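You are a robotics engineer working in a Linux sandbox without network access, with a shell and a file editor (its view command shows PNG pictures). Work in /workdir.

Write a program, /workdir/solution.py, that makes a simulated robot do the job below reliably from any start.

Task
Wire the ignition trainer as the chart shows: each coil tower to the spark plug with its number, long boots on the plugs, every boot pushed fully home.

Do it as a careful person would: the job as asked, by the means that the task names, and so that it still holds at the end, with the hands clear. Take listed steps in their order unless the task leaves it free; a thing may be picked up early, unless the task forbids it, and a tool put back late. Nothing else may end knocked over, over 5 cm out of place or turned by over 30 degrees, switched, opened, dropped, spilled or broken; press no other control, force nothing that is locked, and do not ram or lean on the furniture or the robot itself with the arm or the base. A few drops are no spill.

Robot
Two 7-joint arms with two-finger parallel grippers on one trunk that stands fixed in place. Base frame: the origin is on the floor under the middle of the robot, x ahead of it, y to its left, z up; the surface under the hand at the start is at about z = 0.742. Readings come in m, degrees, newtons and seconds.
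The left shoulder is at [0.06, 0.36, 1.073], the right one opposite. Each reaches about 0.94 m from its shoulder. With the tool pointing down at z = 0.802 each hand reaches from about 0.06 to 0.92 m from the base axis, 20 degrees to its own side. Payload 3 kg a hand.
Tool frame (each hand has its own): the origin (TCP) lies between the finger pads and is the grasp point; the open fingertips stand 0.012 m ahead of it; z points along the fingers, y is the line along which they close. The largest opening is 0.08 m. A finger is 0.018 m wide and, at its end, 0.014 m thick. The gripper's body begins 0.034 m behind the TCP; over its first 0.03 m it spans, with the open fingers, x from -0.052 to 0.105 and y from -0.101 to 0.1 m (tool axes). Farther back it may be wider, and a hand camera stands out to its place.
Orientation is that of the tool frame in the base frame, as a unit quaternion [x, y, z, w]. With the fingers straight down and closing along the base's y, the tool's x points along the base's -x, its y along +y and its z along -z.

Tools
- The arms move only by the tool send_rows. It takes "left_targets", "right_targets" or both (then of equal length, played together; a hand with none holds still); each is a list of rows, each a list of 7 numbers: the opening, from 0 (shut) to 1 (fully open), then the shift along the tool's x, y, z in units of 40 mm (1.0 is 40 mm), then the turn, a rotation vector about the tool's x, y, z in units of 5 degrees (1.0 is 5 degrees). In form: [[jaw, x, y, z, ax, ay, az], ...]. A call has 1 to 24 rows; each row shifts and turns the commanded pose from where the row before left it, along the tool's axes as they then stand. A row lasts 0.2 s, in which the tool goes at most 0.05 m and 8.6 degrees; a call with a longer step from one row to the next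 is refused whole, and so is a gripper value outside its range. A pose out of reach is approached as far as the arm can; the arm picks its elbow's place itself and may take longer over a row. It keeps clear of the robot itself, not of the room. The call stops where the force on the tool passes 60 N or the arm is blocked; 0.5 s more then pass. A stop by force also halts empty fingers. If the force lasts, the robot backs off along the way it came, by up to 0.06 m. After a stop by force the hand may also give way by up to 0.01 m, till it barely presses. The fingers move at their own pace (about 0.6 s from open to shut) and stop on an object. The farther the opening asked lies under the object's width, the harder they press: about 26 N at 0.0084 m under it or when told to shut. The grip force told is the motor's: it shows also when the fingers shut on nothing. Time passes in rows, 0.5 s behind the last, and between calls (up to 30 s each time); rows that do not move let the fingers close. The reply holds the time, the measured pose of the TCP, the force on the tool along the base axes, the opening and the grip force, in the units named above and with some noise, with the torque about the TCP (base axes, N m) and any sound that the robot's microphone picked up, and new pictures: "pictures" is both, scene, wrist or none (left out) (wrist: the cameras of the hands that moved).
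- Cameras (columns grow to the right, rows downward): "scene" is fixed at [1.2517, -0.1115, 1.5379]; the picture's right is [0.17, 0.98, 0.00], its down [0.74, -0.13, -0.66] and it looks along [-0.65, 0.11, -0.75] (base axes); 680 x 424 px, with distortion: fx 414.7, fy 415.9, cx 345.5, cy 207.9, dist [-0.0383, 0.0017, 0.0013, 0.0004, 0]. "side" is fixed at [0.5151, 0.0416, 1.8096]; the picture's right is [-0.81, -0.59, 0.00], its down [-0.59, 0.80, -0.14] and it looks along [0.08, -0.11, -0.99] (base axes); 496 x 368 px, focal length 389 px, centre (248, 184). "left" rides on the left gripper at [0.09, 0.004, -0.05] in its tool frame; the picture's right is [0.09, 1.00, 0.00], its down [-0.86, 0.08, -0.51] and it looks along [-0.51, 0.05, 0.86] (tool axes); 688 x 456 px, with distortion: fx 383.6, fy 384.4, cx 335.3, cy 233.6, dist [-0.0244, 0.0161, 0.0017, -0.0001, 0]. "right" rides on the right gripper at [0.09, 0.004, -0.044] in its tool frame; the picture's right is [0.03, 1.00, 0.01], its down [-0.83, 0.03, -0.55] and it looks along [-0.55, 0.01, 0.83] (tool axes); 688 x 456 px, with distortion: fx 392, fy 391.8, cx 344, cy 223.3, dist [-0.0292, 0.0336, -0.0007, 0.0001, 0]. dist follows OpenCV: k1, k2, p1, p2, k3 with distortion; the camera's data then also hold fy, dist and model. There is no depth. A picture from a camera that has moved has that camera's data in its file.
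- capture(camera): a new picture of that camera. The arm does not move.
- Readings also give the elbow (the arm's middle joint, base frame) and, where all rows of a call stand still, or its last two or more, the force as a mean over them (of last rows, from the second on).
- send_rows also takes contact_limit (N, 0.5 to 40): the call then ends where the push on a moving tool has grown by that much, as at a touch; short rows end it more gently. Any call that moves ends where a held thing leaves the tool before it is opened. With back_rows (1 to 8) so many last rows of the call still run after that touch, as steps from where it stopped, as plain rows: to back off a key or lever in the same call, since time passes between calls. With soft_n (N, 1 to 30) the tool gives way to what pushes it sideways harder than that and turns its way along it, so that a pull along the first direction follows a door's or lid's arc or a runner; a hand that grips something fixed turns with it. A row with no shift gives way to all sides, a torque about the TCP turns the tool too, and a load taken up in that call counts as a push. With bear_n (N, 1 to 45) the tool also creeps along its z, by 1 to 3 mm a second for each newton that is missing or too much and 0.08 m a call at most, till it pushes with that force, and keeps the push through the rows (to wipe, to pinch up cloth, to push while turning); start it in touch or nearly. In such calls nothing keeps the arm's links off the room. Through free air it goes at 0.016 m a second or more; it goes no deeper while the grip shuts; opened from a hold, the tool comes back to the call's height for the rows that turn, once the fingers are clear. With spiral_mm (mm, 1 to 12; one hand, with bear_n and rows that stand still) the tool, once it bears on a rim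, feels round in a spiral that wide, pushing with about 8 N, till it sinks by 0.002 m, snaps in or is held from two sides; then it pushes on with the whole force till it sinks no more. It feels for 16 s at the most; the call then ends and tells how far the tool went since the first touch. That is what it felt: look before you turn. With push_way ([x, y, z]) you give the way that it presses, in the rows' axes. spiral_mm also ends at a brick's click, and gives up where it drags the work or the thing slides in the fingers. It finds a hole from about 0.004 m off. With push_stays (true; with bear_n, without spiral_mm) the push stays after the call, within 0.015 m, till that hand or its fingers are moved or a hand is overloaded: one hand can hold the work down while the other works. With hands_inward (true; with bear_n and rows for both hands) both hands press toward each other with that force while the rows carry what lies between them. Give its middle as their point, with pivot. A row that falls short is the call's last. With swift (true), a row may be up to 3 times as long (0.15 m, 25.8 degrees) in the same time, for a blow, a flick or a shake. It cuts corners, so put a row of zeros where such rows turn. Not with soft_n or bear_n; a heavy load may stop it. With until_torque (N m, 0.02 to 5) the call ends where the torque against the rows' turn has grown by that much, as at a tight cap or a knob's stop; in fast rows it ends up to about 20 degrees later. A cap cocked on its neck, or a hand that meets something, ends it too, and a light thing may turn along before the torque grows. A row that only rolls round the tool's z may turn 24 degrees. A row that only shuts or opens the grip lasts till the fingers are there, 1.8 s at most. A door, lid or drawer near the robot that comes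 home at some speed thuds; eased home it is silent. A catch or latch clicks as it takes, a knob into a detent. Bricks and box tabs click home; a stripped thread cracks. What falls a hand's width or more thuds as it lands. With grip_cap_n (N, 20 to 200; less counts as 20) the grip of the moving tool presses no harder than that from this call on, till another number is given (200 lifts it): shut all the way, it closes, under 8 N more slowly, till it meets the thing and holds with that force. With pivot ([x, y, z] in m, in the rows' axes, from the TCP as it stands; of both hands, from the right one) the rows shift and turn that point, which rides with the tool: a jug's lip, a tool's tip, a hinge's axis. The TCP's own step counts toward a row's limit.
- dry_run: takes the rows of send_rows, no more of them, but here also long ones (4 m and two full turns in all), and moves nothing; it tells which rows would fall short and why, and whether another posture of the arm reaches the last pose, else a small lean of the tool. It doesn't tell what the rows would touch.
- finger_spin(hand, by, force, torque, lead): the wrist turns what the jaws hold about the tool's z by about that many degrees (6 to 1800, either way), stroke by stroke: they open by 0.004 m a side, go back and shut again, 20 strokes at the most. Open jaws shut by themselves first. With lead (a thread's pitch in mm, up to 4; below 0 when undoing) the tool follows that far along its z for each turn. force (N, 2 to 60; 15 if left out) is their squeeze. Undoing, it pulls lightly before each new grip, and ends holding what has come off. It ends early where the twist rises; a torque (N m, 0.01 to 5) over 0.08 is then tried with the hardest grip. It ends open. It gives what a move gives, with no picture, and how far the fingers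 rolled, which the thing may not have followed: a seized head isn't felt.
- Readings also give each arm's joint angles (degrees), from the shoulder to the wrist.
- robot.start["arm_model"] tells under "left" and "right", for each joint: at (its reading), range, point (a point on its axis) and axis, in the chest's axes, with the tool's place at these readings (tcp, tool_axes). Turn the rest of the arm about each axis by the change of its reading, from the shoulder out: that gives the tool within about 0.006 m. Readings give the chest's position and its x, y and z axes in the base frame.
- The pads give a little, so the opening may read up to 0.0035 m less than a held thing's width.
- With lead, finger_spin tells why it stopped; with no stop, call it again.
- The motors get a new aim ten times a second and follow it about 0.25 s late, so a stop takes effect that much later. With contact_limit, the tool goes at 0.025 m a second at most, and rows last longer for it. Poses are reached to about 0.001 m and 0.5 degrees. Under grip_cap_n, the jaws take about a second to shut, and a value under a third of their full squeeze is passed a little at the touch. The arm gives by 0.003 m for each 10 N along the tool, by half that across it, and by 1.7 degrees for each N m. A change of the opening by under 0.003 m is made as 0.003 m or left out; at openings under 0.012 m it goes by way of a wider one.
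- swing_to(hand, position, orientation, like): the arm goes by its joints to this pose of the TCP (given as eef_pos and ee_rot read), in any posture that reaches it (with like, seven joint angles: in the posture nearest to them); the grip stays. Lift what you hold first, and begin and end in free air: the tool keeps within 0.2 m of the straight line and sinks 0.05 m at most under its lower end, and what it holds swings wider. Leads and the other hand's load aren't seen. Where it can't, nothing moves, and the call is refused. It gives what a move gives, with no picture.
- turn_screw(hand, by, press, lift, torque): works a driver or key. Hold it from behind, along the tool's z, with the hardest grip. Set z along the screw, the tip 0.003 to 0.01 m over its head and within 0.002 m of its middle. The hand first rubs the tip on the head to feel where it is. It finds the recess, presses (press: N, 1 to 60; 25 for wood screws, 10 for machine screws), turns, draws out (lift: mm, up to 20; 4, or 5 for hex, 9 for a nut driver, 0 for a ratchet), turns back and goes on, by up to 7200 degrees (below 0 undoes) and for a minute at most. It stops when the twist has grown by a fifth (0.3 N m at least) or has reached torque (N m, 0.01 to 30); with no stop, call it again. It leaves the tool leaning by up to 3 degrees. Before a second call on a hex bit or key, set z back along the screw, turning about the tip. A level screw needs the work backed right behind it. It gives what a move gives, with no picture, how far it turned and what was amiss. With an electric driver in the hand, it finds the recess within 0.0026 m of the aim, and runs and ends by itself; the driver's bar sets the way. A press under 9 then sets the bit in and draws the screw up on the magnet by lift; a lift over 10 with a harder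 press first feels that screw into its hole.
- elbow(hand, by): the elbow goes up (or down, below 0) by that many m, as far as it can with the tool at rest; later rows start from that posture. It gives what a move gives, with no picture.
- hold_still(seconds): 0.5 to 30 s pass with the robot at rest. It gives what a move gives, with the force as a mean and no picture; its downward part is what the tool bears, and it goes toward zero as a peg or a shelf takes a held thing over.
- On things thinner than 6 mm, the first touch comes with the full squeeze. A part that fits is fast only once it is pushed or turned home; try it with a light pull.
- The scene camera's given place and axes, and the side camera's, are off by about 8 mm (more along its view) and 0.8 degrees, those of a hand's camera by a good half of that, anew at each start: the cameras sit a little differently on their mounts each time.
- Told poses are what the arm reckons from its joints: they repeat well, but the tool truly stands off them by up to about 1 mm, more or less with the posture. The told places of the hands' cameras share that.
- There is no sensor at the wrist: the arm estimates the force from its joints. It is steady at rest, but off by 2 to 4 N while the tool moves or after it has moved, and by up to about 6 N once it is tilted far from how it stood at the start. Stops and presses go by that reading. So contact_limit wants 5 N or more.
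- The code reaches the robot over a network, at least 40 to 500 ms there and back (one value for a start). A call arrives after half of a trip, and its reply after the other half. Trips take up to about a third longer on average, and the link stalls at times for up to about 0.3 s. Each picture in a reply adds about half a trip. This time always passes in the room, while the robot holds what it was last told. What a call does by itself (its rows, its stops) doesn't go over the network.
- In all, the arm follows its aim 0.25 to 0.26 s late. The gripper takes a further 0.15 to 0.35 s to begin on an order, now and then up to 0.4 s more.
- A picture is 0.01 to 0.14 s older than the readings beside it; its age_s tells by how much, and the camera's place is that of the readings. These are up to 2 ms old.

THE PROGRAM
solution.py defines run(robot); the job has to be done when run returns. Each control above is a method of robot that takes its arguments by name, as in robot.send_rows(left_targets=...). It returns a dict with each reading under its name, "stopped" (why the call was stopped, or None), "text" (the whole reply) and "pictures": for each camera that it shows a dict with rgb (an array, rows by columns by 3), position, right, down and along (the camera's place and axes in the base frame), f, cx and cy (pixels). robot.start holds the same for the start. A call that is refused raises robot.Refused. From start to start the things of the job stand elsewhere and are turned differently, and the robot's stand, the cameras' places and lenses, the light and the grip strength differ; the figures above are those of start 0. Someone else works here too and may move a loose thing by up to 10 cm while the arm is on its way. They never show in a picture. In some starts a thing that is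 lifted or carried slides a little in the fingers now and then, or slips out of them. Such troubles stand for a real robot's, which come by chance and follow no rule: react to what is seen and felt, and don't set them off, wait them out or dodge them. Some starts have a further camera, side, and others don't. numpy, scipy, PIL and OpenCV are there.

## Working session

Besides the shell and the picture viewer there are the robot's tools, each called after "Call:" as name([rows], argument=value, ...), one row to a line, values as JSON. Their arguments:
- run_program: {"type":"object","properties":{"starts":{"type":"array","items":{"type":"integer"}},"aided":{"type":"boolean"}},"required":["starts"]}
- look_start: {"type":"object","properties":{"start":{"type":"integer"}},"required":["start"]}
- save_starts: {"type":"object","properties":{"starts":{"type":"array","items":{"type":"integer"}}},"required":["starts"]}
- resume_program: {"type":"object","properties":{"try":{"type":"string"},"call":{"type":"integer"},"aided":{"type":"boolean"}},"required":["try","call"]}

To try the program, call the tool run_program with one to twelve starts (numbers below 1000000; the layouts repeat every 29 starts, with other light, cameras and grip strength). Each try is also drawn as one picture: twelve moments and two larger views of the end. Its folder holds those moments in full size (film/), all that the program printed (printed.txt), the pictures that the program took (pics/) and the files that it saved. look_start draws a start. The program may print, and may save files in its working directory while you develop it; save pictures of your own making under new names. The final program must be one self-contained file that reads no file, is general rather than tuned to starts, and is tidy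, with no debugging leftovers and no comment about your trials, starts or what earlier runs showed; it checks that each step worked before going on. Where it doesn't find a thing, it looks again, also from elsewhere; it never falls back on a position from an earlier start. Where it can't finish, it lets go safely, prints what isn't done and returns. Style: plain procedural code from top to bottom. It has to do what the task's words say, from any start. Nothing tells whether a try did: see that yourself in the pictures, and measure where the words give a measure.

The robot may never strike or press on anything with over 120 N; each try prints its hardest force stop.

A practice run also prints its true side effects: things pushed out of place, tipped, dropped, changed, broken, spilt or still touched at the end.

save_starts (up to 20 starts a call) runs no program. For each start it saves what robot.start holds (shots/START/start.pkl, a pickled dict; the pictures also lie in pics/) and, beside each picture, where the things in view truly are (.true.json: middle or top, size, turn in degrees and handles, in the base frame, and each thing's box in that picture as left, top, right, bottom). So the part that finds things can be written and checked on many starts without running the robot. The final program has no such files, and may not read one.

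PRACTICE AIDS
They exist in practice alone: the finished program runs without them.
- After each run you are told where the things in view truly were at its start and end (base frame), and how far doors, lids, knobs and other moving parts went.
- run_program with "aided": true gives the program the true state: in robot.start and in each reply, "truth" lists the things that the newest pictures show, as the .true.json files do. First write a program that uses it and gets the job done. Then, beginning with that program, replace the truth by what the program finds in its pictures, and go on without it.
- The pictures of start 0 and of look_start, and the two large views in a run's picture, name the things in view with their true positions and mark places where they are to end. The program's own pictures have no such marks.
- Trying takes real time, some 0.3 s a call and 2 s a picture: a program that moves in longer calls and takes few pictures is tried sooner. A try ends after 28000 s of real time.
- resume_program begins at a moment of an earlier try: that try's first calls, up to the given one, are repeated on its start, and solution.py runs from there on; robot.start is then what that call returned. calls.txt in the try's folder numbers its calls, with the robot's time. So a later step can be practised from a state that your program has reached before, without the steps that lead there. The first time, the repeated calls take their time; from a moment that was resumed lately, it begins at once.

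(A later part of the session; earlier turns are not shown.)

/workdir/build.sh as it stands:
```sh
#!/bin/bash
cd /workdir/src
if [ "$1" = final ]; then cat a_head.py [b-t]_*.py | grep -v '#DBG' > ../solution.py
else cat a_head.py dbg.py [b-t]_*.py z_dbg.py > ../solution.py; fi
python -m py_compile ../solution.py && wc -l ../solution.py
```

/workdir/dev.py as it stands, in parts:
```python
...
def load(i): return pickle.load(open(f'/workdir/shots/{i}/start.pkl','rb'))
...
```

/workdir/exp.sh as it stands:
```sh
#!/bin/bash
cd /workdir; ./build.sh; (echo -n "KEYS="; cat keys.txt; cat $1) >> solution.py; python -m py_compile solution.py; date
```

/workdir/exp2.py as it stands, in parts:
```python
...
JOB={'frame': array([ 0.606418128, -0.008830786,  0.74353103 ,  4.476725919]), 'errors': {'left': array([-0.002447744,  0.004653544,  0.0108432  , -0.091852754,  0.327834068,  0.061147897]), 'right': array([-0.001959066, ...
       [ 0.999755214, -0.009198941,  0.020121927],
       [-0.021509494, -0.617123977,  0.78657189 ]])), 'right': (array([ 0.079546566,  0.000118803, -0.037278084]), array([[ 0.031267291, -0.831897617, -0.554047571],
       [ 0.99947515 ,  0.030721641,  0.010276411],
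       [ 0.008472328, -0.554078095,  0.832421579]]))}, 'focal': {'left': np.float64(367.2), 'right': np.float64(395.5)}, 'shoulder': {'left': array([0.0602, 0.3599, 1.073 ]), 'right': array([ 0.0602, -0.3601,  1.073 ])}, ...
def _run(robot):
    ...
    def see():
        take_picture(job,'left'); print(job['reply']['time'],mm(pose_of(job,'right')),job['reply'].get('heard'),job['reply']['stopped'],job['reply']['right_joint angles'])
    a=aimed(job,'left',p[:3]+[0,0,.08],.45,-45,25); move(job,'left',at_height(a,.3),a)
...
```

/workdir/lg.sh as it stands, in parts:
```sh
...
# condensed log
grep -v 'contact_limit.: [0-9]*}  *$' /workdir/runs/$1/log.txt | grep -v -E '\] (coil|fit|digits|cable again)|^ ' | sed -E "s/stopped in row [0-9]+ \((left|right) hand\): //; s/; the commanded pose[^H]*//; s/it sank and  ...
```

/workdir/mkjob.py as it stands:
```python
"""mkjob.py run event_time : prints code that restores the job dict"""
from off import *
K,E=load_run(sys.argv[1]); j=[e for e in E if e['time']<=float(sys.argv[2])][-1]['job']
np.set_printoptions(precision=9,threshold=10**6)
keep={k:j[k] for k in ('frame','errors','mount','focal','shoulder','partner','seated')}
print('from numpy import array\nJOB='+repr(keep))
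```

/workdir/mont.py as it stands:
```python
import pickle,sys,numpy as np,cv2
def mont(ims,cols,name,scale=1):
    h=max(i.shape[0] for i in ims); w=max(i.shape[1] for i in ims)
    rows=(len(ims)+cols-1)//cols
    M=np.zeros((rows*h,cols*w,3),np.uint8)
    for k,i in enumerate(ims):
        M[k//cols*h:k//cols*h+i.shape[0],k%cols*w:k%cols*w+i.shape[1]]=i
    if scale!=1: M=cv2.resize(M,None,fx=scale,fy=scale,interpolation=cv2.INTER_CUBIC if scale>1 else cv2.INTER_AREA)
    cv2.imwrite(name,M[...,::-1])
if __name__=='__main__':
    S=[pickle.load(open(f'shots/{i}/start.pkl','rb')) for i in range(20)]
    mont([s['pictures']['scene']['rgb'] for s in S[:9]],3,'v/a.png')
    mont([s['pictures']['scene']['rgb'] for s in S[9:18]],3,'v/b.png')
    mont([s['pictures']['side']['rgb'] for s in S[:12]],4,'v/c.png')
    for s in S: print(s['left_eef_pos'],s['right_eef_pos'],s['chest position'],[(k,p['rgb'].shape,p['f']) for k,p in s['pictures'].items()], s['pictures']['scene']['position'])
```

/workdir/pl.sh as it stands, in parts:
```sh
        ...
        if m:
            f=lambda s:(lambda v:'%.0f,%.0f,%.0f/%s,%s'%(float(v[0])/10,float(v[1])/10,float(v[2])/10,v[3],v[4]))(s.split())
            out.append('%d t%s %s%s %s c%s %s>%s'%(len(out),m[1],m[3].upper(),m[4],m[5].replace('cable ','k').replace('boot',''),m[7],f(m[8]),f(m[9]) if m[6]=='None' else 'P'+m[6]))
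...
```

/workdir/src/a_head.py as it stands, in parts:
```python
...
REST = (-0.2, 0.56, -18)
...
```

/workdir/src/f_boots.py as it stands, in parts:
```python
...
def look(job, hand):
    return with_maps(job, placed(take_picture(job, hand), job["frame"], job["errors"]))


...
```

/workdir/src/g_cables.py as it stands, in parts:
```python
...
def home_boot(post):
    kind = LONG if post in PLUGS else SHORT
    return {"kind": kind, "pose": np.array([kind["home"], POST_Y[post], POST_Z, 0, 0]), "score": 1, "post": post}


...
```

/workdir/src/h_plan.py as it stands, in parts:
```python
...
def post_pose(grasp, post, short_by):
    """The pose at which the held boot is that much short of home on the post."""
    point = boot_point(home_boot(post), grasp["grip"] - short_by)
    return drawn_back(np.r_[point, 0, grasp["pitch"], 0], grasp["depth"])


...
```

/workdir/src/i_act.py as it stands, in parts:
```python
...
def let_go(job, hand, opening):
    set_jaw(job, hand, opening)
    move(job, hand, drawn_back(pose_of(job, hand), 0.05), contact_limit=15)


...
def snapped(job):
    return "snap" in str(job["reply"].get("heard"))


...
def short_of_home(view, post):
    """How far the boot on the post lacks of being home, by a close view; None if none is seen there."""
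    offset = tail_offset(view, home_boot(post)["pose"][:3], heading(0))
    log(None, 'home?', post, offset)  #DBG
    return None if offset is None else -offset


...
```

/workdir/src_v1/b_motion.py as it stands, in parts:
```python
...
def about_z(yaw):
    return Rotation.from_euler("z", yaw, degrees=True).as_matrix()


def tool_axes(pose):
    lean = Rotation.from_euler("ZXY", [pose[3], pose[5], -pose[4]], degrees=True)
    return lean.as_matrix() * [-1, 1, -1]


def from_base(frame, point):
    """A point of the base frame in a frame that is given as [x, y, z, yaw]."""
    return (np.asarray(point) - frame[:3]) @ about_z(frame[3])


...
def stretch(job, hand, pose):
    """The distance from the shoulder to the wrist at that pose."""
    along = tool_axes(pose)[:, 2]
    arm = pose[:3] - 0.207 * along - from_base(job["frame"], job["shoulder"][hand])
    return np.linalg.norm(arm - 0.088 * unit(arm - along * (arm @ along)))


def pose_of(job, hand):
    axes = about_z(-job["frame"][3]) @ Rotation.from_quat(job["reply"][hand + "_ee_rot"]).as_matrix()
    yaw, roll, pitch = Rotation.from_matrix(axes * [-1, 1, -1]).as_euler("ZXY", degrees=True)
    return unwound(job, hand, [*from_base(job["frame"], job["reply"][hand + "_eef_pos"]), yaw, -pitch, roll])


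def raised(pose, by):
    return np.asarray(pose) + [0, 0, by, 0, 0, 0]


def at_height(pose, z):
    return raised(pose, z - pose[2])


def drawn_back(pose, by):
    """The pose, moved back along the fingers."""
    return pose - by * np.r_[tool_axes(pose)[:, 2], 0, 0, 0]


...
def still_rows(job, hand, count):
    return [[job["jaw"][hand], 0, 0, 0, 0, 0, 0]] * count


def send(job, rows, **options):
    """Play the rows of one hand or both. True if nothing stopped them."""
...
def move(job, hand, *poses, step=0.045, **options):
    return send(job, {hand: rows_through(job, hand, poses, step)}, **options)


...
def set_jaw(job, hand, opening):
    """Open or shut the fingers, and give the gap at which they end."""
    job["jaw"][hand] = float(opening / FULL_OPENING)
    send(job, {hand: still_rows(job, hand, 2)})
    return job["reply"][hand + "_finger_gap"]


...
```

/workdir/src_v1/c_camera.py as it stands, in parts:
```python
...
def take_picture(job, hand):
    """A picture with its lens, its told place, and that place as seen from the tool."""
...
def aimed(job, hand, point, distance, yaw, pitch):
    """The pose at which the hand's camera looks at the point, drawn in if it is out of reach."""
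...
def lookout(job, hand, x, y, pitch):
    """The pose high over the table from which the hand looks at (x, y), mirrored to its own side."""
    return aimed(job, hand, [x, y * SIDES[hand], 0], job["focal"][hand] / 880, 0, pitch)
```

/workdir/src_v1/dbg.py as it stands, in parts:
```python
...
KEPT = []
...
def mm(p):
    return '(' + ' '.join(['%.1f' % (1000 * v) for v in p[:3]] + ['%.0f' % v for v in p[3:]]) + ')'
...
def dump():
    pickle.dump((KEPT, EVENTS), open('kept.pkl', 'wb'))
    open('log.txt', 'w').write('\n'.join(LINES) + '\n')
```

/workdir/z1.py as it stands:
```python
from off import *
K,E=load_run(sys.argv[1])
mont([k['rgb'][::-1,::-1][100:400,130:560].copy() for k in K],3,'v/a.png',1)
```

View /workdir/v/a.png

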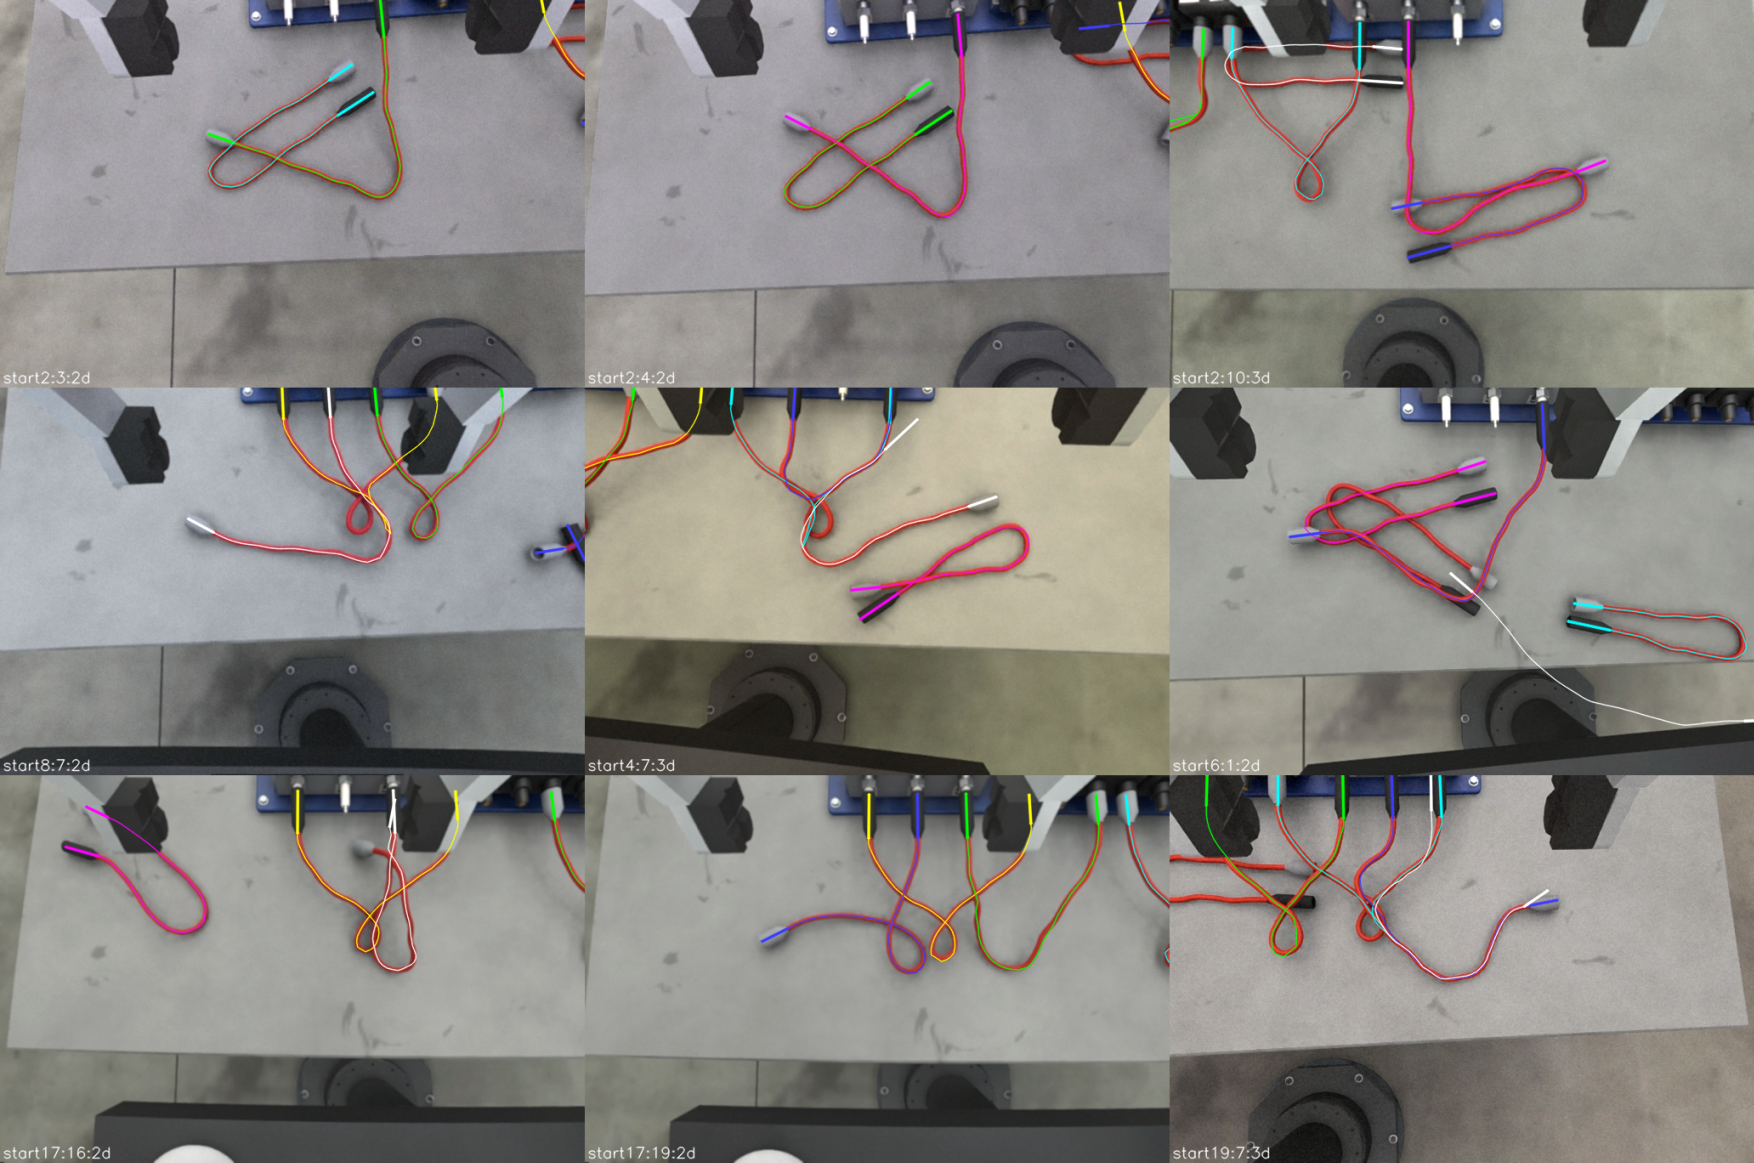

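```bash
cd /workdir && cat > z3.py <<'E'
from off import *
J={}
for d in ['011_start%d'%i for i in (0,1,2,4,6,8,17,19)]+['010_start9','010_start12','008_start5','008_start7']:
    K,E=pickle.load(open(f'runs/{d}/kept.pkl','rb')); job=E[-1]['job']; J[d]=job
    s=''
    for hand,post in [('left',10),('right',7),('left',8),('right',9),('left',0),('right',5)]:
        s+=' %s%d '%(hand[0],post)+'/'.join('%.0f'%(1000*stretch(job,hand,post_pose(dict(grip=.025,pitch=p,depth=.005),post,0))) for p in (0,15))
    print(d,job['frame'].round(2),s,from_base(job['frame'],job['shoulder']['left']).round(2),from_base(job['frame'],job['shoulder']['right']).round(2))
pickle.dump(J,open('jobs.pkl','wb'))
s=pickle.load(open('shots/0/start.pkl','rb')); print(s['arm_model']['left'])
E
python z3.py; grep -A22 'PLAN' runs/011_start19/log.txt | sed -n '/\[1395/,/\[1482/p' | cut -c1-170 | head -14
```

```text
011_start0 [  0.77  -0.04   0.74 -11.85]  l10 751/707 r7 735/698 l8 725/678 r9 685/646 l0 677/629 r5 548/503 [-0.77  0.24  0.33] [-0.63 -0.46  0.33]
011_start1 [ 0.57 -0.03  0.75 -1.96]  l10 596/559 r7 564/528 l8 546/507 r9 515/476 l0 427/382 r5 400/356 [-0.52  0.37  0.33] [-0.5  -0.35  0.33]
011_start2 [  0.76  -0.05   0.74 -12.49]  l10 750/705 r7 722/685 l8 722/677 r9 671/633 l0 672/625 r5 536/491 [-0.77  0.25  0.34] [-0.61 -0.45  0.34]
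011_start4 [ 0.61 -0.01  0.74  4.48]  l10 619/584 r7 601/561 l8 566/529 r9 560/518 l0 430/386 r5 474/428 [-0.52  0.41  0.33] [-0.57 -0.31  0.33]
011_start6 [ 0.59 -0.03  0.74 -2.58]  l10 617/580 r7 580/544 l8 570/530 r9 533/494 l0 455/410 r5 421/377 [-0.55  0.37  0.33] [-0.52 -0.35  0.33]
011_start8 [ 0.64 -0.17  0.75  2.65]  l10 749/717 r7 555/511 l8 690/655 r9 530/485 l0 516/474 r5 509/464 [-0.56  0.55  0.33] [-0.59 -0.17  0.33]
011_start17 [ 0.56 -0.07  0.73 -0.16]  l10 616/583 r7 534/496 l8 562/526 r9 489/450 l0 418/375 r5 400/357 [-0.5   0.42  0.34] [-0.5  -0.3   0.34]
011_start19 [ 0.65 -0.04  0.73  3.59]  l10 676/641 r7 622/581 l8 624/587 r9 585/543 l0 487/443 r5 515/469 [-0.57  0.44  0.34] [-0.61 -0.28  0.34]
010_start9 [ 0.73 -0.01  0.73  4.21]  l10 719/681 r7 704/662 l8 673/632 r9 669/625 l0 553/508 r5 595/549 [-0.64  0.42  0.34] [-0.69 -0.3   0.34]
010_start12 [ 0.65 -0.08  0.74 -5.54]  l10 693/654 r7 611/573 l8 649/608 r9 567/527 l0 541/495 r5 468/423 [-0.63  0.38  0.33] [-0.56 -0.34  0.33]
008_start5 [ 0.78 -0.08  0.75 -6.26]  l10 788/746 r7 717/676 l8 751/707 r9 678/634 l0 662/615 r5 584/537 [-0.76  0.36  0.33] [-0.68 -0.35  0.33]
008_start7 [ 0.7  -0.01  0.73  3.34]  l10 697/659 r7 678/637 l8 650/610 r9 641/598 l0 530/485 r5 562/516 [-0.62  0.41  0.34] [-0.66 -0.31  0.34]
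{'at': [16.61, -9.74, 6.04, 136.16, 1.28, 53.52, 21.79], 'range': [[-164.0, 164.0], [-99.0, 99.0], [-164.0, 164.0], [6.0, 174.0], [-164.0, 164.0], [-33.0, 179.0], [-209.0, 119.0]], 'point': [[0.06, 0.36, 0.0], [0.06, 0.36, 0.0], [0.0088, 0.3753, 0.3114], [0.0838, 0.3439, 0.3253], [0.4153, 0.2092, 0.1635], [0.4153, 0.2092, 0.1635], [0.4971, 0.1765, 0.0565]], 'axis': [[0.0, 0.0, -1.0], [0.2859, 0.9583, 0.0], [0.1621, -0.0484, -0.9856], [0.3836, 0.9233, 0.0178], [-0.7467, 0.2988, 0.5943], [0.3714, 0.9285, -0.0002], [-0.0002, 0.0003, 1.0]], 'slides': [False, False, False, False, False, False, False], 'tcp': [0.4971, 0.1765, -0.0435], 'tool_axes': [[-1.0, 0.0003, -0.0002], [0.0003, 1.0, -0.0003], [0.0002, -0.0003, -1.0]]}
[1395 p185] PLAN left short boot post 10 cost -13.8 (-109.4 383.6 19.1 86 0 0) -> (-23.4 -64.0 55.5 0 8 0)
[1399 p186] boot again (-111.2 358.9 19.5 86 -8) (-111.7 358.1 20.1 85 -11) 0.78 0.76
[1402 p186]     left (-109.8 383.2 18.3 85 -3 -0) F [-2.  2. -1.] gap 0.0283 {'contact_limit': 8}  
[1403 p186] shut depth 3.1 (3.0) squeeze 0.6 57.1
[1418 p186]     left (-68.9 160.3 221.2 -0 8 -0) F [-2.  1. -3.] gap 0.0184 {'contact_limit': 15}  
[1419 p186]     left (-69.7 160.2 219.9 -0 8 -0) F [-2.  1. -4.] gap 0.0184 {'contact_limit': 15}  
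[1427 p186]     left (-32.4 -17.0 148.8 0 8 0) F [-2.  2. -5.] gap 0.0184 {'contact_limit': 12}  
[1433 p186]     left (-52.3 -15.3 59.1 0 8 0) F [-1.  4.  2.] gap 0.0184 {'contact_limit': 10} stopped in row 4 (left hand): the force on the tool changed by as much as w
[1438 p186]     left (-60.0 -16.3 107.4 0 8 0) F [-2.  2. -4.] gap 0.0268 {'contact_limit': 15}  
[1438 p186] FAILED
[1442 p186]     left (-73.0 -17.1 199.7 0 8 0) F [-2.  1. -6.] gap 0.0268 {'contact_limit': 15}  
[1445 p186]     left (-291.8 141.7 257.0 0 -6 -0) F [-3. -0. -2.] gap 0.0798 {}  HEARD thud
[1445 p186]     right (-310.5 -130.7 348.5 -0 -6 -0) F [2. 2. 0.] gap 0.0798 {}  HEARD thud
[1450 p192] survey 6 P0 P6 g15 minf | P3 P9 g15 minf | P4 P7 g12 minf | P5 P11 g18 minf | P1 -11,8:0.6 g19 m19 | 6,33:0.0 1,10:0.8 g0 m0
```

```bash
cd /workdir && sed -n '/\[172 .*PLAN/,/survey/p;/\[347 .*PLAN/,/survey/p' runs/011_start19/log.txt | sed -E "s/stopped in row [0-9]+ \((left|right) hand\): //; s/; the commanded pose[^H]*//; s/it sank and bears again, or is held from two sides/SANK /; s/the force on the tool changed by as much as was asked/TOUCH /; s/'//g; s/  +/ /g" | cut -c1-200; for s in 0 1 2 4 6 8 17 19; do echo -n "$s: "; grep 'home?' runs/011_start$s/log.txt | awk '{printf "%s:%.1f ", $4, $5*1000}'; grep -m1 shut runs/011_start$s/log.txt | awk '{print " grip", $NF}'; done
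```

```text
[172 p29] PLAN left short boot post 6 cost -14.9 (-155.5 523.1 15.8 73 1 0) -> (-23.0 102.0 55.5 0 0 0)
[175 p30] boot again (-162.7 499.3 12.2 73 1) (-162.0 499.9 10.9 74 4) 0.88 0.81
[179 p30] left (-154.7 523.2 15.1 75 4 -0) F [-1. 1. -1.] gap 0.0278 {contact_limit: 8} 
[181 p30] shut depth 2.6 (3.0) squeeze 0.7 57.2
[196 p30] left (-70.9 313.7 221.2 -0 0 -0) F [-1. -0. -4.] gap 0.0183 {contact_limit: 15} 
[196 p30] left (-70.2 312.2 219.1 0 0 0) F [-1. 1. -2.] gap 0.0183 {contact_limit: 15} 
[210 p30] left (-22.8 102.2 56.5 -0 0 -0) F [-0. 0. -2.] gap 0.0183 {contact_limit: 12} 
[210 p31] in hand -0.0007500000000000111
[210 p31] left (-16.3 101.5 55.0 -0 0 -0) F [-1. 2. -1.] gap 0.0183 {contact_limit: 15} 
[214 p31] left (1.0 101.8 57.8 -0 -1 0) F [-6. 1. -1.] gap 0.0183 {bear_n: 36, spiral_mm: 6} SANK 
[214 p31] off (-3.8 -0.2 2.7 -0 -1 0)
[217 p31] left (1.3 101.8 57.8 -1 -1 0) F [-7. 3. -1.] gap 0.0183 {contact_limit: 40} TOUCH 
[221 p31] left (3.1 101.4 107.6 -1 -1 0) F [ 0. 1. -2.] gap 0.0283 {contact_limit: 15} 
[-1 p32] home? 6 -0.0015000000000000117
[225 p32] left (-34.3 102.0 54.5 0 -0 -0) F [-1. 1. -2.] gap 0.0283 {contact_limit: 10} 
[229 p32] left (-30.6 100.7 50.5 0 -1 0) F [-4. 3. 2.] gap 0.0097 {contact_limit: 40} TOUCH 
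[235 p32] left (-33.8 101.7 104.3 -0 -0 0) F [-0. 0. -3.] gap 0.0271 {contact_limit: 15} 
[-1 p33] home? 6 -0.0012500000000000115
[240 p33] left (-33.9 102.1 200.3 -0 0 0) F [-0. 0. -3.] gap 0.0271 {contact_limit: 15} 
[247 p39] survey 6 P0 P6 g20 minf | -13,-7:0.9 -8,-9:0.8 g27 m16 | -13,-20:0.9 -8,-19:0.8 g25 m25 | -25,-22:1.0 -20,-20:0.8 g23 m23 | -5,21:0.9 -1,17:0.7 g22 m22 | -21,1:0.9 -23,-2:0.5 g17 m6
[347 p48] PLAN right short boot post 11 cost -14.9 (-142.2 -520.5 15.2 289 4 0) -> (-23.0 -102.0 55.5 0 0 0)
[350 p49] boot again (-150.3 -497.1 10.7 289 4) (-150.4 -497.2 11.2 290 7) 0.85 0.73
[354 p49] right (-142.6 -519.4 16.0 -70 7 0) F [2. 2. 0.] gap 0.0283 {contact_limit: 8} 
[355 p49] shut depth 1.9 (3.0) squeeze -0.1 56.8
[370 p49] right (-69.2 -311.4 221.4 -0 0 0) F [0. 1. 0.] gap 0.0189 {contact_limit: 15} 
[370 p49] right (-69.6 -310.5 219.4 0 -0 0) F [3. 1. 1.] gap 0.0189 {contact_limit: 15} 
[383 p49] right (-23.4 -102.1 54.9 0 -0 0) F [2. 1. 1.] gap 0.0189 {contact_limit: 12} 
[383 p50] in hand -0.0022500000000000124
[384 p50] right (-14.8 -102.9 54.9 -0 0 0) F [ 2. 0. -1.] gap 0.0189 {contact_limit: 15} 
[392 p50] right (-1.0 -101.9 58.9 -0 -0 -0) F [-1. 0. 0.] gap 0.0189 {bear_n: 36, spiral_mm: 6} SANK 
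[392 p50] off (-7.2 0.1 4.5 -0 -0 -0)
[394 p50] right (-0.3 -101.9 58.8 -0 -1 -0) F [-3. -1. 2.] gap 0.0187 {contact_limit: 40} TOUCH 
[398 p50] right (0.8 -102.0 108.2 -0 -1 -0) F [1. 3. 0.] gap 0.0278 {contact_limit: 15} 
[-1 p51] home? 11 -0.0035000000000000135
[402 p51] right (-36.4 -102.0 55.8 -0 0 0) F [4. 1. 0.] gap 0.0278 {contact_limit: 10} 
[407 p51] right (-30.0 -101.4 51.8 -0 -1 -0) F [-3. 1. 2.] gap 0.0099 {contact_limit: 40} TOUCH HEARD snap
[411 p51] right (-35.8 -102.1 106.0 -0 0 0) F [ 2. 2. -0.] gap 0.0268 {contact_limit: 15} 
[-1 p52] home? 11 -0.0015000000000000117
[416 p52] right (-36.0 -102.3 200.0 -0 0 0) F [ 2. 2. -2.] gap 0.0268 {contact_limit: 15} 
[423 p58] survey 6 P0 P6 g20 minf | P5 P11 g16 minf | -25,-22:1.0 -20,-20:0.9 g25 m25 | -12,-7:0.9 -8,-9:0.6 g24 m18 | -5,21:0.8 -1,17:0.7 g22 m22 | -21,1:0.9 -22,-1:0.6 g11 m11
0: 0:-0.8 6:-0.0 2:-1.3 8:-0.5 3:0.2 9:-0.8 5:-0.0 11:-0.5  grip 25.8
1: 0:0.5 6:0.2 5:0.2 11:0.5  grip 26.9
2: 3:0.2 9:-0.5 2:-1.5 8:3.0 0:-1.3 6:0.2 4:0.5  grip 51.1
4: 5:0.2 11:0.5 2:-0.5 8:1.0 1:0.5 10:0.7 3:0.2 9:-0.8  grip 32.1
6: 2:0.5 8:-0.0 3:-1.3 9:-0.5 4:-0.5 7:-1.3 5:-0.3  grip 26.9
8: 2:-0.8 8:-0.0 0:-0.0 6:-0.0 1:-0.0 10:-0.0  grip 48.9
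17: 3:0.2 9:-0.0 5:-1.5 11:1.7 0:1.2 6:-0.0 2:-0.0 8:0.5 1:-0.3  grip 31.2
19: 0:1.7 6:-1.5 6:-1.3 5:0.5 11:-3.5 11:-1.5 3:0.5 9:-0.5 4:0.7 7:-0.5 1:-0.3  grip 56.7
```

```bash
cd /workdir && grep -E ' 3(8[0-9]|9[0-3])\.' runs/011_start19/calls.txt; python mkjob.py 011_start19 384 > exp2.py; cat >> exp2.py <<'E'
def _run(robot):
    job=dict(JOB,robot=robot,reply=robot.start,jaw={'left':1.0,'right':0.0})
    def say(h,t): r=job['reply']; print(t,'%.0f'%r['time'],mm(pose_of(job,h)),np.round(np.array(r[h+'_force'])@about_z(job['frame'][3])),np.round(np.array(r[h+'_wrist_torque'])@about_z(job['frame'][3]),2),r[h+'_finger_gap'],r.get('heard') or '',(r['stopped'] or '')[20:70])
    def ramp(h):
        for i in range(22):
            send(job,{h:[[job['jaw'][h],-.002/.04,0,0,0,0,0]]+still_rows(job,h,2)}); F=np.linalg.norm(job['reply'][h+'_force'])
            if F>6 or snapped(job): say(h,'ramp')
            if F>50 or snapped(job) or job['reply']['stopped']: break
    a=aimed(job,'left',[-.005,-.102,.0525],.2,-60,15); move(job,'left',at_height(a,.25),a); take_picture(job,'left')
    way=tool_axes(pose_of(job,'right'))[0].tolist(); say('right','before')
    send(job,{'right':still_rows(job,'right',4)},bear_n=20,spiral_mm=6,push_way=way); say('right','spiral'); print(job['reply']['stopped']); take_picture(job,'left')
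    if not snapped(job): ramp('right')
    take_picture(job,'left'); move(job,'right',pose_of(job,'right')-[.012,0,0,0,0,0],step=.004); say('right','back')
    let_go(job,'right',.028); say('right','open'); take_picture(job,'left'); print(short_of_home(look(job,'right'),11)); KEPT.pop()
    behind=drawn_back(np.r_[home_boot(6)['pose'][:3]-[.012,0,0],0,0,0],.003); job['jaw']['left']=.027/.08
    move(job,'left',at_height(a,.2),at_height(behind,.2),raised(behind,.04)); move(job,'left',behind,contact_limit=10)
    a=aimed(job,'right',[-.005,.102,.0525],.2,60,15); move(job,'right',at_height(pose_of(job,'right'),.2),at_height(a,.2),a); take_picture(job,'right')
    set_jaw(job,'left',.0092); ramp('left'); take_picture(job,'right')
    move(job,'left',pose_of(job,'left')-[.025,0,0,0,0,0],step=.005); let_go(job,'left',.027); say('left','end'); print(short_of_home(look(job,'left'),6)); KEPT.pop()
E
./exp.sh exp2.py
```

```text
132 383.4 s send_rows
133 383.5 s capture
134 384.5 s send_rows
135 391.5 s send_rows
136 393.9 s send_rows
1124 ../solution.py
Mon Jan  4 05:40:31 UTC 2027
```

Call:
resume_program(try="011_start19", call=134)

```text
start 19: the program ran to its end; ended at 454 s after 52 calls; force stops 1, the hardest at 74 N; side effects: none; picture: runs/016_start19/film.png
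truly, at the start (base frame, m): ignition lead middle [0.422, 0.325, 0.735]; long boot middle [0.37, 0.212, 0.739], turned -146.0 degrees; short boot middle [0.414, 0.192, 0.741], turned 136.0 degrees; ignition lead middle [0.449, -0.13, 0.739]; long boot middle [0.441, -0.016, 0.743], turned -99.0 degrees; short boot middle [0.423, -0.053, 0.741], turned 47.0 degrees; ignition lead middle [0.443, -0.367, 0.735]; long boot middle [0.421, -0.244, 0.739], turned -153.0 degrees; short boot middle [0.47, -0.236, 0.741], turned 145.0 degrees; ignition lead middle [0.625, 0.247, 0.735]; long boot middle [0.586, 0.132, 0.739], turned -140.0 degrees; short boot middle [0.631, 0.112, 0.741], turned 93.0 degrees; ignition lead middle [0.559, -0.028, 0.735]; long boot middle [0.532, -0.149, 0.739], turned -148.0 degrees; short boot middle [0.577, -0.161, 0.741], turned 107.0 degrees; ignition lead middle [0.551, -0.349, 0.735]
truly, at the end (base frame, m): ignition lead middle [0.531, 0.153, 0.77]; long boot middle [0.623, 0.256, 0.783], turned -45.0 degrees; short boot middle [0.642, 0.06, 0.783], turned 87.0 degrees; ignition lead middle [0.449, -0.13, 0.739]; long boot middle [0.441, -0.016, 0.743], turned -99.0 degrees; short boot middle [0.423, -0.053, 0.741], turned 47.0 degrees; ignition lead middle [0.436, -0.366, 0.735]; long boot middle [0.421, -0.244, 0.74], turned 172.0 degrees; short boot middle [0.47, -0.236, 0.741], turned 99.0 degrees; ignition lead middle [0.625, 0.247, 0.735]; long boot middle [0.586, 0.132, 0.739], turned -140.0 degrees; short boot middle [0.631, 0.112, 0.741], turned 93.0 degrees; ignition lead middle [0.559, -0.028, 0.735]; long boot middle [0.532, -0.149, 0.739], turned -148.0 degrees; short boot middle [0.577, -0.161, 0.741], turned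 107.0 degrees; ignition lead middle [0.556, -0.248, 0.771]
1.   8.] [-0.37 -0.06  0.12] 0.0187  
ramp 401 (-0.7 -102.2 59.0 1 -1 -0) [-27.  -1.   8.] [-0.36 -0.03  0.11] 0.0187  
ramp 402 (-0.1 -102.0 58.7 0 -1 -0) [-33.  -3.  10.] [-0.38 -0.05  0.1 ] 0.0187  
ramp 404 (0.5 -102.1 58.8 1 -1 -0) [-37.  -2.  11.] [-0.34 -0.09  0.12] 0.0187  
ramp 405 (1.9 -102.2 58.6 0 -1 -0) [-41.  -4.  12.] [-0.37 -0.09  0.09] 0.0187  
ramp 406 (3.0 -102.2 58.5 0 -1 -0) [-43.  -4.  12.] [-0.38 -0.13  0.08] 0.0187  
ramp 407 (4.0 -102.1 58.4 0 -1 -0) [-46.  -5.  14.] [-0.37 -0.09  0.06] 0.0187 snap 
back 408 (4.0 -102.1 58.4 1 -1 -0) [-8.  1.  2.] [-0.37  0.17  0.2 ] 0.0187  
open 413 (7.7 -102.0 108.5 1 -1 -0) [ 3.  1. -1.] [-0.06  0.35  0.05] 0.0278  
0.00025000000000001063
ramp 424 (-92.0 56.4 242.8 -47 13 2) [-4.  5. -0.] [-0.31 -0.32  0.04] 0.01  
ramp 425 (-90.9 55.4 243.1 -47 13 2) [-4.  6. -0.] [-0.42 -0.23  0.04] 0.01  
ramp 426 (-90.0 54.2 243.8 -47 13 2) [-6.  6. -1.] [-0.37 -0.41  0.08] 0.01  
ramp 428 (-88.7 52.6 243.9 -47 13 2) [-8.  8. -1.] [-0.43 -0.42  0.13] 0.01  
ramp 429 (-87.7 51.7 243.8 -47 13 2) [-11.   9.  -2.] [-0.58 -0.76  0.2 ] 0.01  
ramp 430 (-86.3 50.4 244.5 -47 13 2) [-11.  11.  -2.] [-0.66 -0.81  0.17] 0.01  
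ramp 431 (-85.4 49.6 244.8 -47 13 2) [-11.  11.  -1.] [-0.7  -0.69  0.15] 0.01  
ramp 432 (-84.5 48.8 245.5 -47 13 2) [-14.  12.  -1.] [-0.74 -0.97  0.22] 0.01  
ramp 434 (-83.1 47.5 245.5 -47 14 2) [-15.  13.  -3.] [-0.77 -1.02  0.27] 0.01  
ramp 435 (-82.4 46.4 245.9 -47 14 2) [-16.  14.  -2.] [-0.74 -1.1   0.31] 0.01  
ramp 436 (-81.3 45.0 246.1 -47 14 2) [-15.  17.  -1.] [-0.93 -0.93  0.33] 0.01  
ramp 437 (-80.3 43.7 246.4 -47 14 2) [-16.  17.  -4.] [-1.03 -1.11  0.35] 0.01  
ramp 438 (-79.2 42.7 247.2 -47 14 2) [-17.  18.  -2.] [-0.95 -1.09  0.4 ] 0.01  
ramp 439 (-78.0 41.2 247.6 -47 14 2) [-19.  20.  -3.] [-1.15 -1.27  0.4 ] 0.01  
ramp 441 (-76.6 40.5 247.7 -47 15 2) [-22.  20.  -3.] [-1.14 -1.42  0.45] 0.01  
ramp 442 (-75.9 39.0 247.9 -47 15 2) [-21.  22.  -3.] [-1.26 -1.34  0.43] 0.01  
ramp 443 (-74.7 38.3 248.2 -47 15 2) [-24.  21.  -2.] [-1.24 -1.6   0.49] 0.01  
ramp 444 (-74.0 37.3 248.6 -47 15 2) [-23.  23.  -0.] [-1.3  -1.47  0.37] 0.01  
ramp 445 (-72.7 35.4 249.2 -47 15 2) [-26.  25.  -2.] [-1.33 -1.58  0.46] 0.01  
ramp 447 (-71.9 34.5 249.7 -47 15 2) [-27.  26.  -2.] [-1.42 -1.64  0.47] 0.01  
ramp 448 (-70.7 33.3 249.7 -46 15 2) [-29.  28.  -2.] [-1.7  -1.82  0.54] 0.01  
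end 454 (-97.8 34.3 301.0 -47 13 1) [-1.  0. -3.] [-0.03 -0.25  0.05] 0.0271  
0.0022500000000000124
```

```bash
cd /workdir && python z1.py 016_start19
```

```text
(no output)
```

View /workdir/v/a.png

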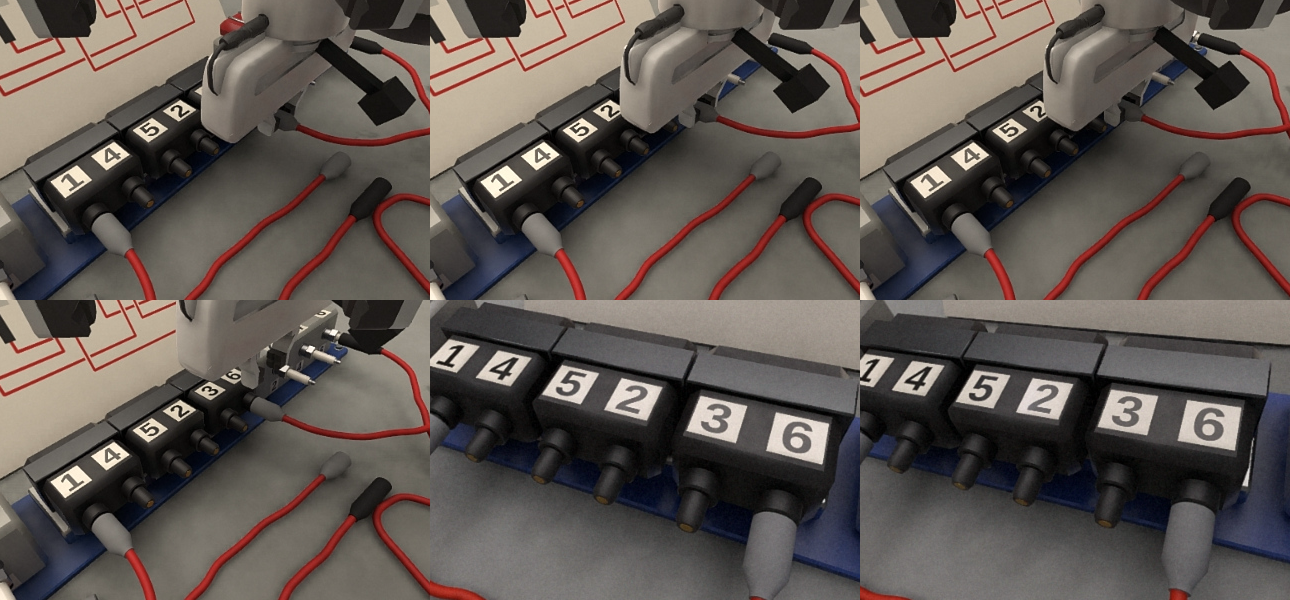

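```bash
cd /workdir && head -12 runs/016_start19/printed.txt | cut -c1-250; python mkjob.py 011_start19 384 > exp2.py; cat >> exp2.py <<'E'
def _run(robot):
    job=dict(JOB,robot=robot,reply=robot.start,jaw={'left':1.0,'right':0.0})
    def say(h,t): r=job['reply']; print(t,'%.0f'%r['time'],mm(pose_of(job,h)),np.round(np.array(r[h+'_force'])@about_z(job['frame'][3])),r[h+'_finger_gap'],r.get('heard') or '',(r['stopped'] or '')[20:70])
    def ramp(h):
        for i in range(14):
            send(job,{h:[[job['jaw'][h],-.003/.04,0,0,0,0,0]]+still_rows(job,h,2)}); F=np.linalg.norm(job['reply'][h+'_force'])
            if F>6 or snapped(job): say(h,'ramp')
            if F>48 or snapped(job) or job['reply']['stopped']: break
    way=tool_axes(pose_of(job,'right'))[0].tolist()
    send(job,{'right':still_rows(job,'right',4)},bear_n=20,spiral_mm=6,push_way=way); say('right','spiral')
    set_jaw(job,'right',.026); p=pose_of(job,'right'); move(job,'right',[p[0],-.102,.0555,0,0,0],step=.002); set_jaw(job,'right',0); say('right','regrasp')
    ramp('right'); move(job,'right',pose_of(job,'right')-[.008,0,0,0,0,0],step=.004)
    let_go(job,'right',.028); print(short_of_home(look(job,'right'),11)); move(job,'right',at_height(pose_of(job,'right'),.2),lookout(job,'right',*REST))
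    behind=drawn_back(np.r_[home_boot(6)['pose'][:3]-[.012,0,0],0,0,0],.003); job['jaw']['left']=.027/.08
    move(job,'left',at_height(behind,.2),raised(behind,.04)); move(job,'left',behind,contact_limit=10)
    set_jaw(job,'left',.0092); ramp('left')
    move(job,'left',pose_of(job,'left')-[.025,0,0,0,0,0],step=.005); let_go(job,'left',.027)
    g=np.array([.002,.102,.0555,0,0,0]); move(job,'left',raised(g,.05)); print(short_of_home(look(job,'left'),6)); move(job,'left',g,contact_limit=10); set_jaw(job,'left',0); say('left','regrasp'); ramp('left')
    move(job,'left',pose_of(job,'left')-[.012,0,0,0,0,0],step=.004); let_go(job,'left',.027); print(short_of_home(look(job,'left'),6))
E
./exp.sh exp2.py
```

```text
before 388 (-14.3 -102.3 54.8 -0 0 0) [ 2. -0. -1.] [ 0.    0.2  -0.02] 0.0189  
spiral 395 (-1.3 -102.2 59.1 0 -0 0) [-0.  2. -0.] [-0.32  0.06  0.17] 0.0189  ght hand): it sank and bears again, or is held fro
stopped in row 4 (right hand): it sank and bears again, or is held from two sides; the commanded pose is now the measured one
ramp 396 (-1.3 -102.2 59.1 1 -0 0) [-6.  2.  2.] [-0.32  0.03  0.18] 0.0187  
ramp 398 (-1.3 -102.2 59.2 1 -1 -0) [-12.   0.   4.] [-0.33  0.03  0.2 ] 0.0187  
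ramp 399 (-1.2 -102.2 59.2 1 -1 -0) [-19.   0.   6.] [-0.34  0.    0.17] 0.0187  
ramp 400 (-1.0 -102.1 59.1 0 -1 -0) [-24.  -1.   8.] [-0.37 -0.06  0.12] 0.0187  
ramp 401 (-0.7 -102.2 59.0 1 -1 -0) [-27.  -1.   8.] [-0.36 -0.03  0.11] 0.0187  
ramp 402 (-0.1 -102.0 58.7 0 -1 -0) [-33.  -3.  10.] [-0.38 -0.05  0.1 ] 0.0187  
ramp 404 (0.5 -102.1 58.8 1 -1 -0) [-37.  -2.  11.] [-0.34 -0.09  0.12] 0.0187  
ramp 405 (1.9 -102.2 58.6 0 -1 -0) [-41.  -4.  12.] [-0.37 -0.09  0.09] 0.0187  
ramp 406 (3.0 -102.2 58.5 0 -1 -0) [-43.  -4.  12.] [-0.38 -0.13  0.08] 0.0187  
1124 ../solution.py
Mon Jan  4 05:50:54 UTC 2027
```

Call:
resume_program(try="011_start19", call=134)

```text
start 19: the program ran to its end; ended at 454 s after 42 calls; force stops 0; side effects: none; picture: runs/017_start19/film.png
truly, at the start (base frame, m): ignition lead middle [0.422, 0.325, 0.735]; long boot middle [0.37, 0.212, 0.739], turned -146.0 degrees; short boot middle [0.414, 0.192, 0.741], turned 136.0 degrees; ignition lead middle [0.449, -0.13, 0.739]; long boot middle [0.441, -0.016, 0.743], turned -99.0 degrees; short boot middle [0.423, -0.053, 0.741], turned 47.0 degrees; ignition lead middle [0.443, -0.367, 0.735]; long boot middle [0.421, -0.244, 0.739], turned -153.0 degrees; short boot middle [0.47, -0.236, 0.741], turned 145.0 degrees; ignition lead middle [0.625, 0.247, 0.735]; long boot middle [0.586, 0.132, 0.739], turned -140.0 degrees; short boot middle [0.631, 0.112, 0.741], turned 93.0 degrees; ignition lead middle [0.559, -0.028, 0.735]; long boot middle [0.532, -0.149, 0.739], turned -148.0 degrees; short boot middle [0.577, -0.161, 0.741], turned 107.0 degrees; ignition lead middle [0.551, -0.349, 0.735]
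truly, at the end (base frame, m): ignition lead middle [0.532, 0.152, 0.77]; long boot middle [0.623, 0.256, 0.783], turned -110.0 degrees; short boot middle [0.644, 0.06, 0.783], turned 90.0 degrees; ignition lead middle [0.449, -0.13, 0.739]; long boot middle [0.441, -0.016, 0.743], turned -99.0 degrees; short boot middle [0.423, -0.053, 0.741], turned 47.0 degrees; ignition lead middle [0.436, -0.366, 0.735]; long boot middle [0.421, -0.244, 0.74], turned 172.0 degrees; short boot middle [0.47, -0.236, 0.741], turned 99.0 degrees; ignition lead middle [0.625, 0.247, 0.735]; long boot middle [0.586, 0.132, 0.739], turned -140.0 degrees; short boot middle [0.631, 0.112, 0.741], turned 93.0 degrees; ignition lead middle [0.559, -0.028, 0.735]; long boot middle [0.532, -0.149, 0.739], turned -148.0 degrees; short boot middle [0.577, -0.161, 0.741], turned 107.0 degrees; ignition lead middle [0.556, -0.248, 0.772]
spiral 391 (-1.3 -102.1 59.3 -0 -1 -0) [-0.  2.  1.] 0.0189  ght hand): it sank and bears again, or is held fro
regrasp 395 (-1.3 -102.7 55.2 -0 0 0) [ 1. -0.  0.] 0.0193  
ramp 396 (-1.2 -102.7 55.2 -0 0 0) [-8. -2.  3.] 0.0193  
ramp 398 (-0.8 -102.4 55.1 -0 -0 0) [-15.  -3.   6.] 0.0191  
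ramp 399 (-0.1 -102.2 55.3 -0 -0 0) [-23.  -3.   8.] 0.0189  
ramp 400 (1.1 -102.1 55.3 -0 -0 -0) [-32.  -3.   9.] 0.0187  
ramp 401 (2.5 -102.1 55.1 -0 -0 -0) [-36.  -4.  10.] 0.0187  
ramp 402 (3.9 -102.1 55.0 -0 -0 -0) [-42.  -5.  12.] 0.0187 snap 
-0.0002499999999999898
ramp 421 (-32.2 102.1 54.8 -0 0 0) [-6.  3. -2.] 0.0099  
ramp 423 (-31.1 102.1 54.4 -0 -0 0) [-12.   3.   1.] 0.01  
ramp 424 (-27.2 102.2 54.5 -0 -0 0) [-11.   3.  -1.] 0.0122  
ramp 426 (-27.1 102.2 54.5 -0 -0 0) [-17.   5.   1.] 0.0122  
ramp 427 (-27.1 102.0 54.1 -0 -0 0) [-25.   6.   3.] 0.0122  
ramp 428 (-26.8 102.0 53.1 -0 -1 0) [-32.   9.   3.] 0.0122  
ramp 429 (-26.4 102.0 52.9 -0 -1 1) [-40.  10.   5.] 0.0122 snap 
0.0010000000000000113
regrasp 441 (1.9 102.1 55.7 0 0 0) [-0.  2. -3.] 0.0186  
ramp 442 (1.9 102.1 55.7 0 0 0) [-10.   5.  -0.] 0.0186  
ramp 443 (2.0 102.1 55.7 0 0 0) [-19.   7.   3.] 0.0186  
ramp 444 (2.2 102.0 55.7 0 -0 0) [-26.   9.   5.] 0.0184  
ramp 446 (3.5 101.9 55.6 0 -0 0) [-32.   9.   8.] 0.0184  
ramp 447 (3.6 101.8 55.6 0 -0 0) [-40.  10.  10.] 0.0184  
ramp 448 (3.8 101.7 55.5 0 -0 1) [-49.  12.  13.] 0.0183  
-0.0002499999999999898
```

```bash
cd /workdir && cat > z4.py <<'E'
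from off import *
for d,h in [('011_start19','left'),('011_start4','right'),('011_start17','left'),('011_start8','left')]:
    K,E=pickle.load(open(f'runs/{d}/kept.pkl','rb')); S={e['ids'][0 if h=='left' else 1] for e in E if 'ids' in e}; A={i for e in E for i in e.get('ids',[])}
    print(d,h,' '.join(('\n S' if k['id'] in S else '')+'%.0f,%.0f,%.0f'%tuple(k['reply'][h+'_joint angles'][:3]) for k in K[:190] if k['hand']==h and (k['id'] in S or k['id'] not in A)).replace('\n',' |'))
E
python z4.py
```

```text
011_start19 left 21,-25,8 21,25,8 49,21,-15 40,33,-9 25,47,2  | S25,-6,12 41,4,-14 24,28,-11 22,27,-12  | S39,-15,2 3,11,-16 33,40,-5 32,37,-5 34,33,-5  | S37,-7,-0  | S33,-8,6  | S32,-8,6  | S30,-15,13  | S27,-6,8  | S27,-13,15  | S28,-15,16  | S26,-13,14 16,24,-12  | S70,-14,-28 38,18,-37  | S82,-18,-38 106,-50,-115  | S108,-16,-70 83,-61,-96  | S102,-21,-59 89,-32,-104  | S104,-22,-63 106,-42,-123 146,-45,-131 144,-46,-125  | S114,-29,-74 134,-22,-136  | S127,-79,-73
011_start4 right 14,-26,14 19,10,5 21,-3,9 23,13,10 14,32,14  | S14,-27,12 43,14,11 13,24,-6 12,23,-7  | S24,-40,6 0,15,-18 29,31,-4 28,26,-3  | S28,-27,-1  | S25,-32,4  | S27,-30,1  | S31,-42,1  | S34,-24,-8 47,13,-42 46,28,-22 48,25,-28  | S57,-43,-22 110,-54,-98  | S76,-53,-35 108,-51,-101  | S90,-58,-47 114,-39,-110  | S89,-52,-47 103,-32,-119 159,-60,-121 159,-59,-117  | S93,-62,-46 76,-83,-97  | S80,-37,-44 84,-37,-112  | S82,-49,-41 70,-82,-94  | S78,-43,-40  | S70,-36,-36
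011_start17 left 22,-25,7 25,14,9 43,8,-2 37,21,1 24,35,9  | S20,-20,21  | S21,-32,25  | S17,-22,24  | S15,-24,28  | S16,-23,27  | S16,-35,33  | S9,-20,28  | S11,-33,36  | S10,-37,38 1,16,20  | S30,-28,16 15,17,-8  | S36,-24,9 54,9,-35  | S49,-28,1 28,3,-14  | S82,-23,-38 106,-64,-100 141,-30,-135 129,-29,-122  | S98,-37,-48 68,-39,-104 157,-56,-121 155,-55,-116  | S113,-51,-61 78,-71,-98  | S116,-53,-65 36,-81,-99 57,26,-22 57,23,-27  | S70,-33,-21 82,4,-50  | S74,-26,-30 84,37,-35 80,44,-35 82,40,-40  | S98,-34,-53
011_start8 left 29,-25,1 32,31,5 57,25,-13 48,44,-9 31,42,2  | S33,-0,13 43,44,13 32,36,2 28,41,2  | S38,-8,13 11,15,11 31,56,16 30,56,18  | S18,-1,29  | S11,-3,37 21,12,24 8,30,15 7,32,16  | S17,-2,30 -14,14,17 16,51,26 17,52,26  | S10,-11,42 -3,31,13  | S6,0,38 2,18,10 5,35,23 5,40,24  | S12,-9,39 -19,10,33  | S-4,-15,55 -26,15,38  | S-56,21,111 -40,37,61  | S-58,14,111 -40,40,64  | S2,-11,49 -4,20,28  | S6,1,40  | S-5,-8,55  | S-19,-9,65  | S-39,-11,83  | S-30,-40,73  | S-45,-39,80  | S-50,-43,81  | S-45,-54,77
```

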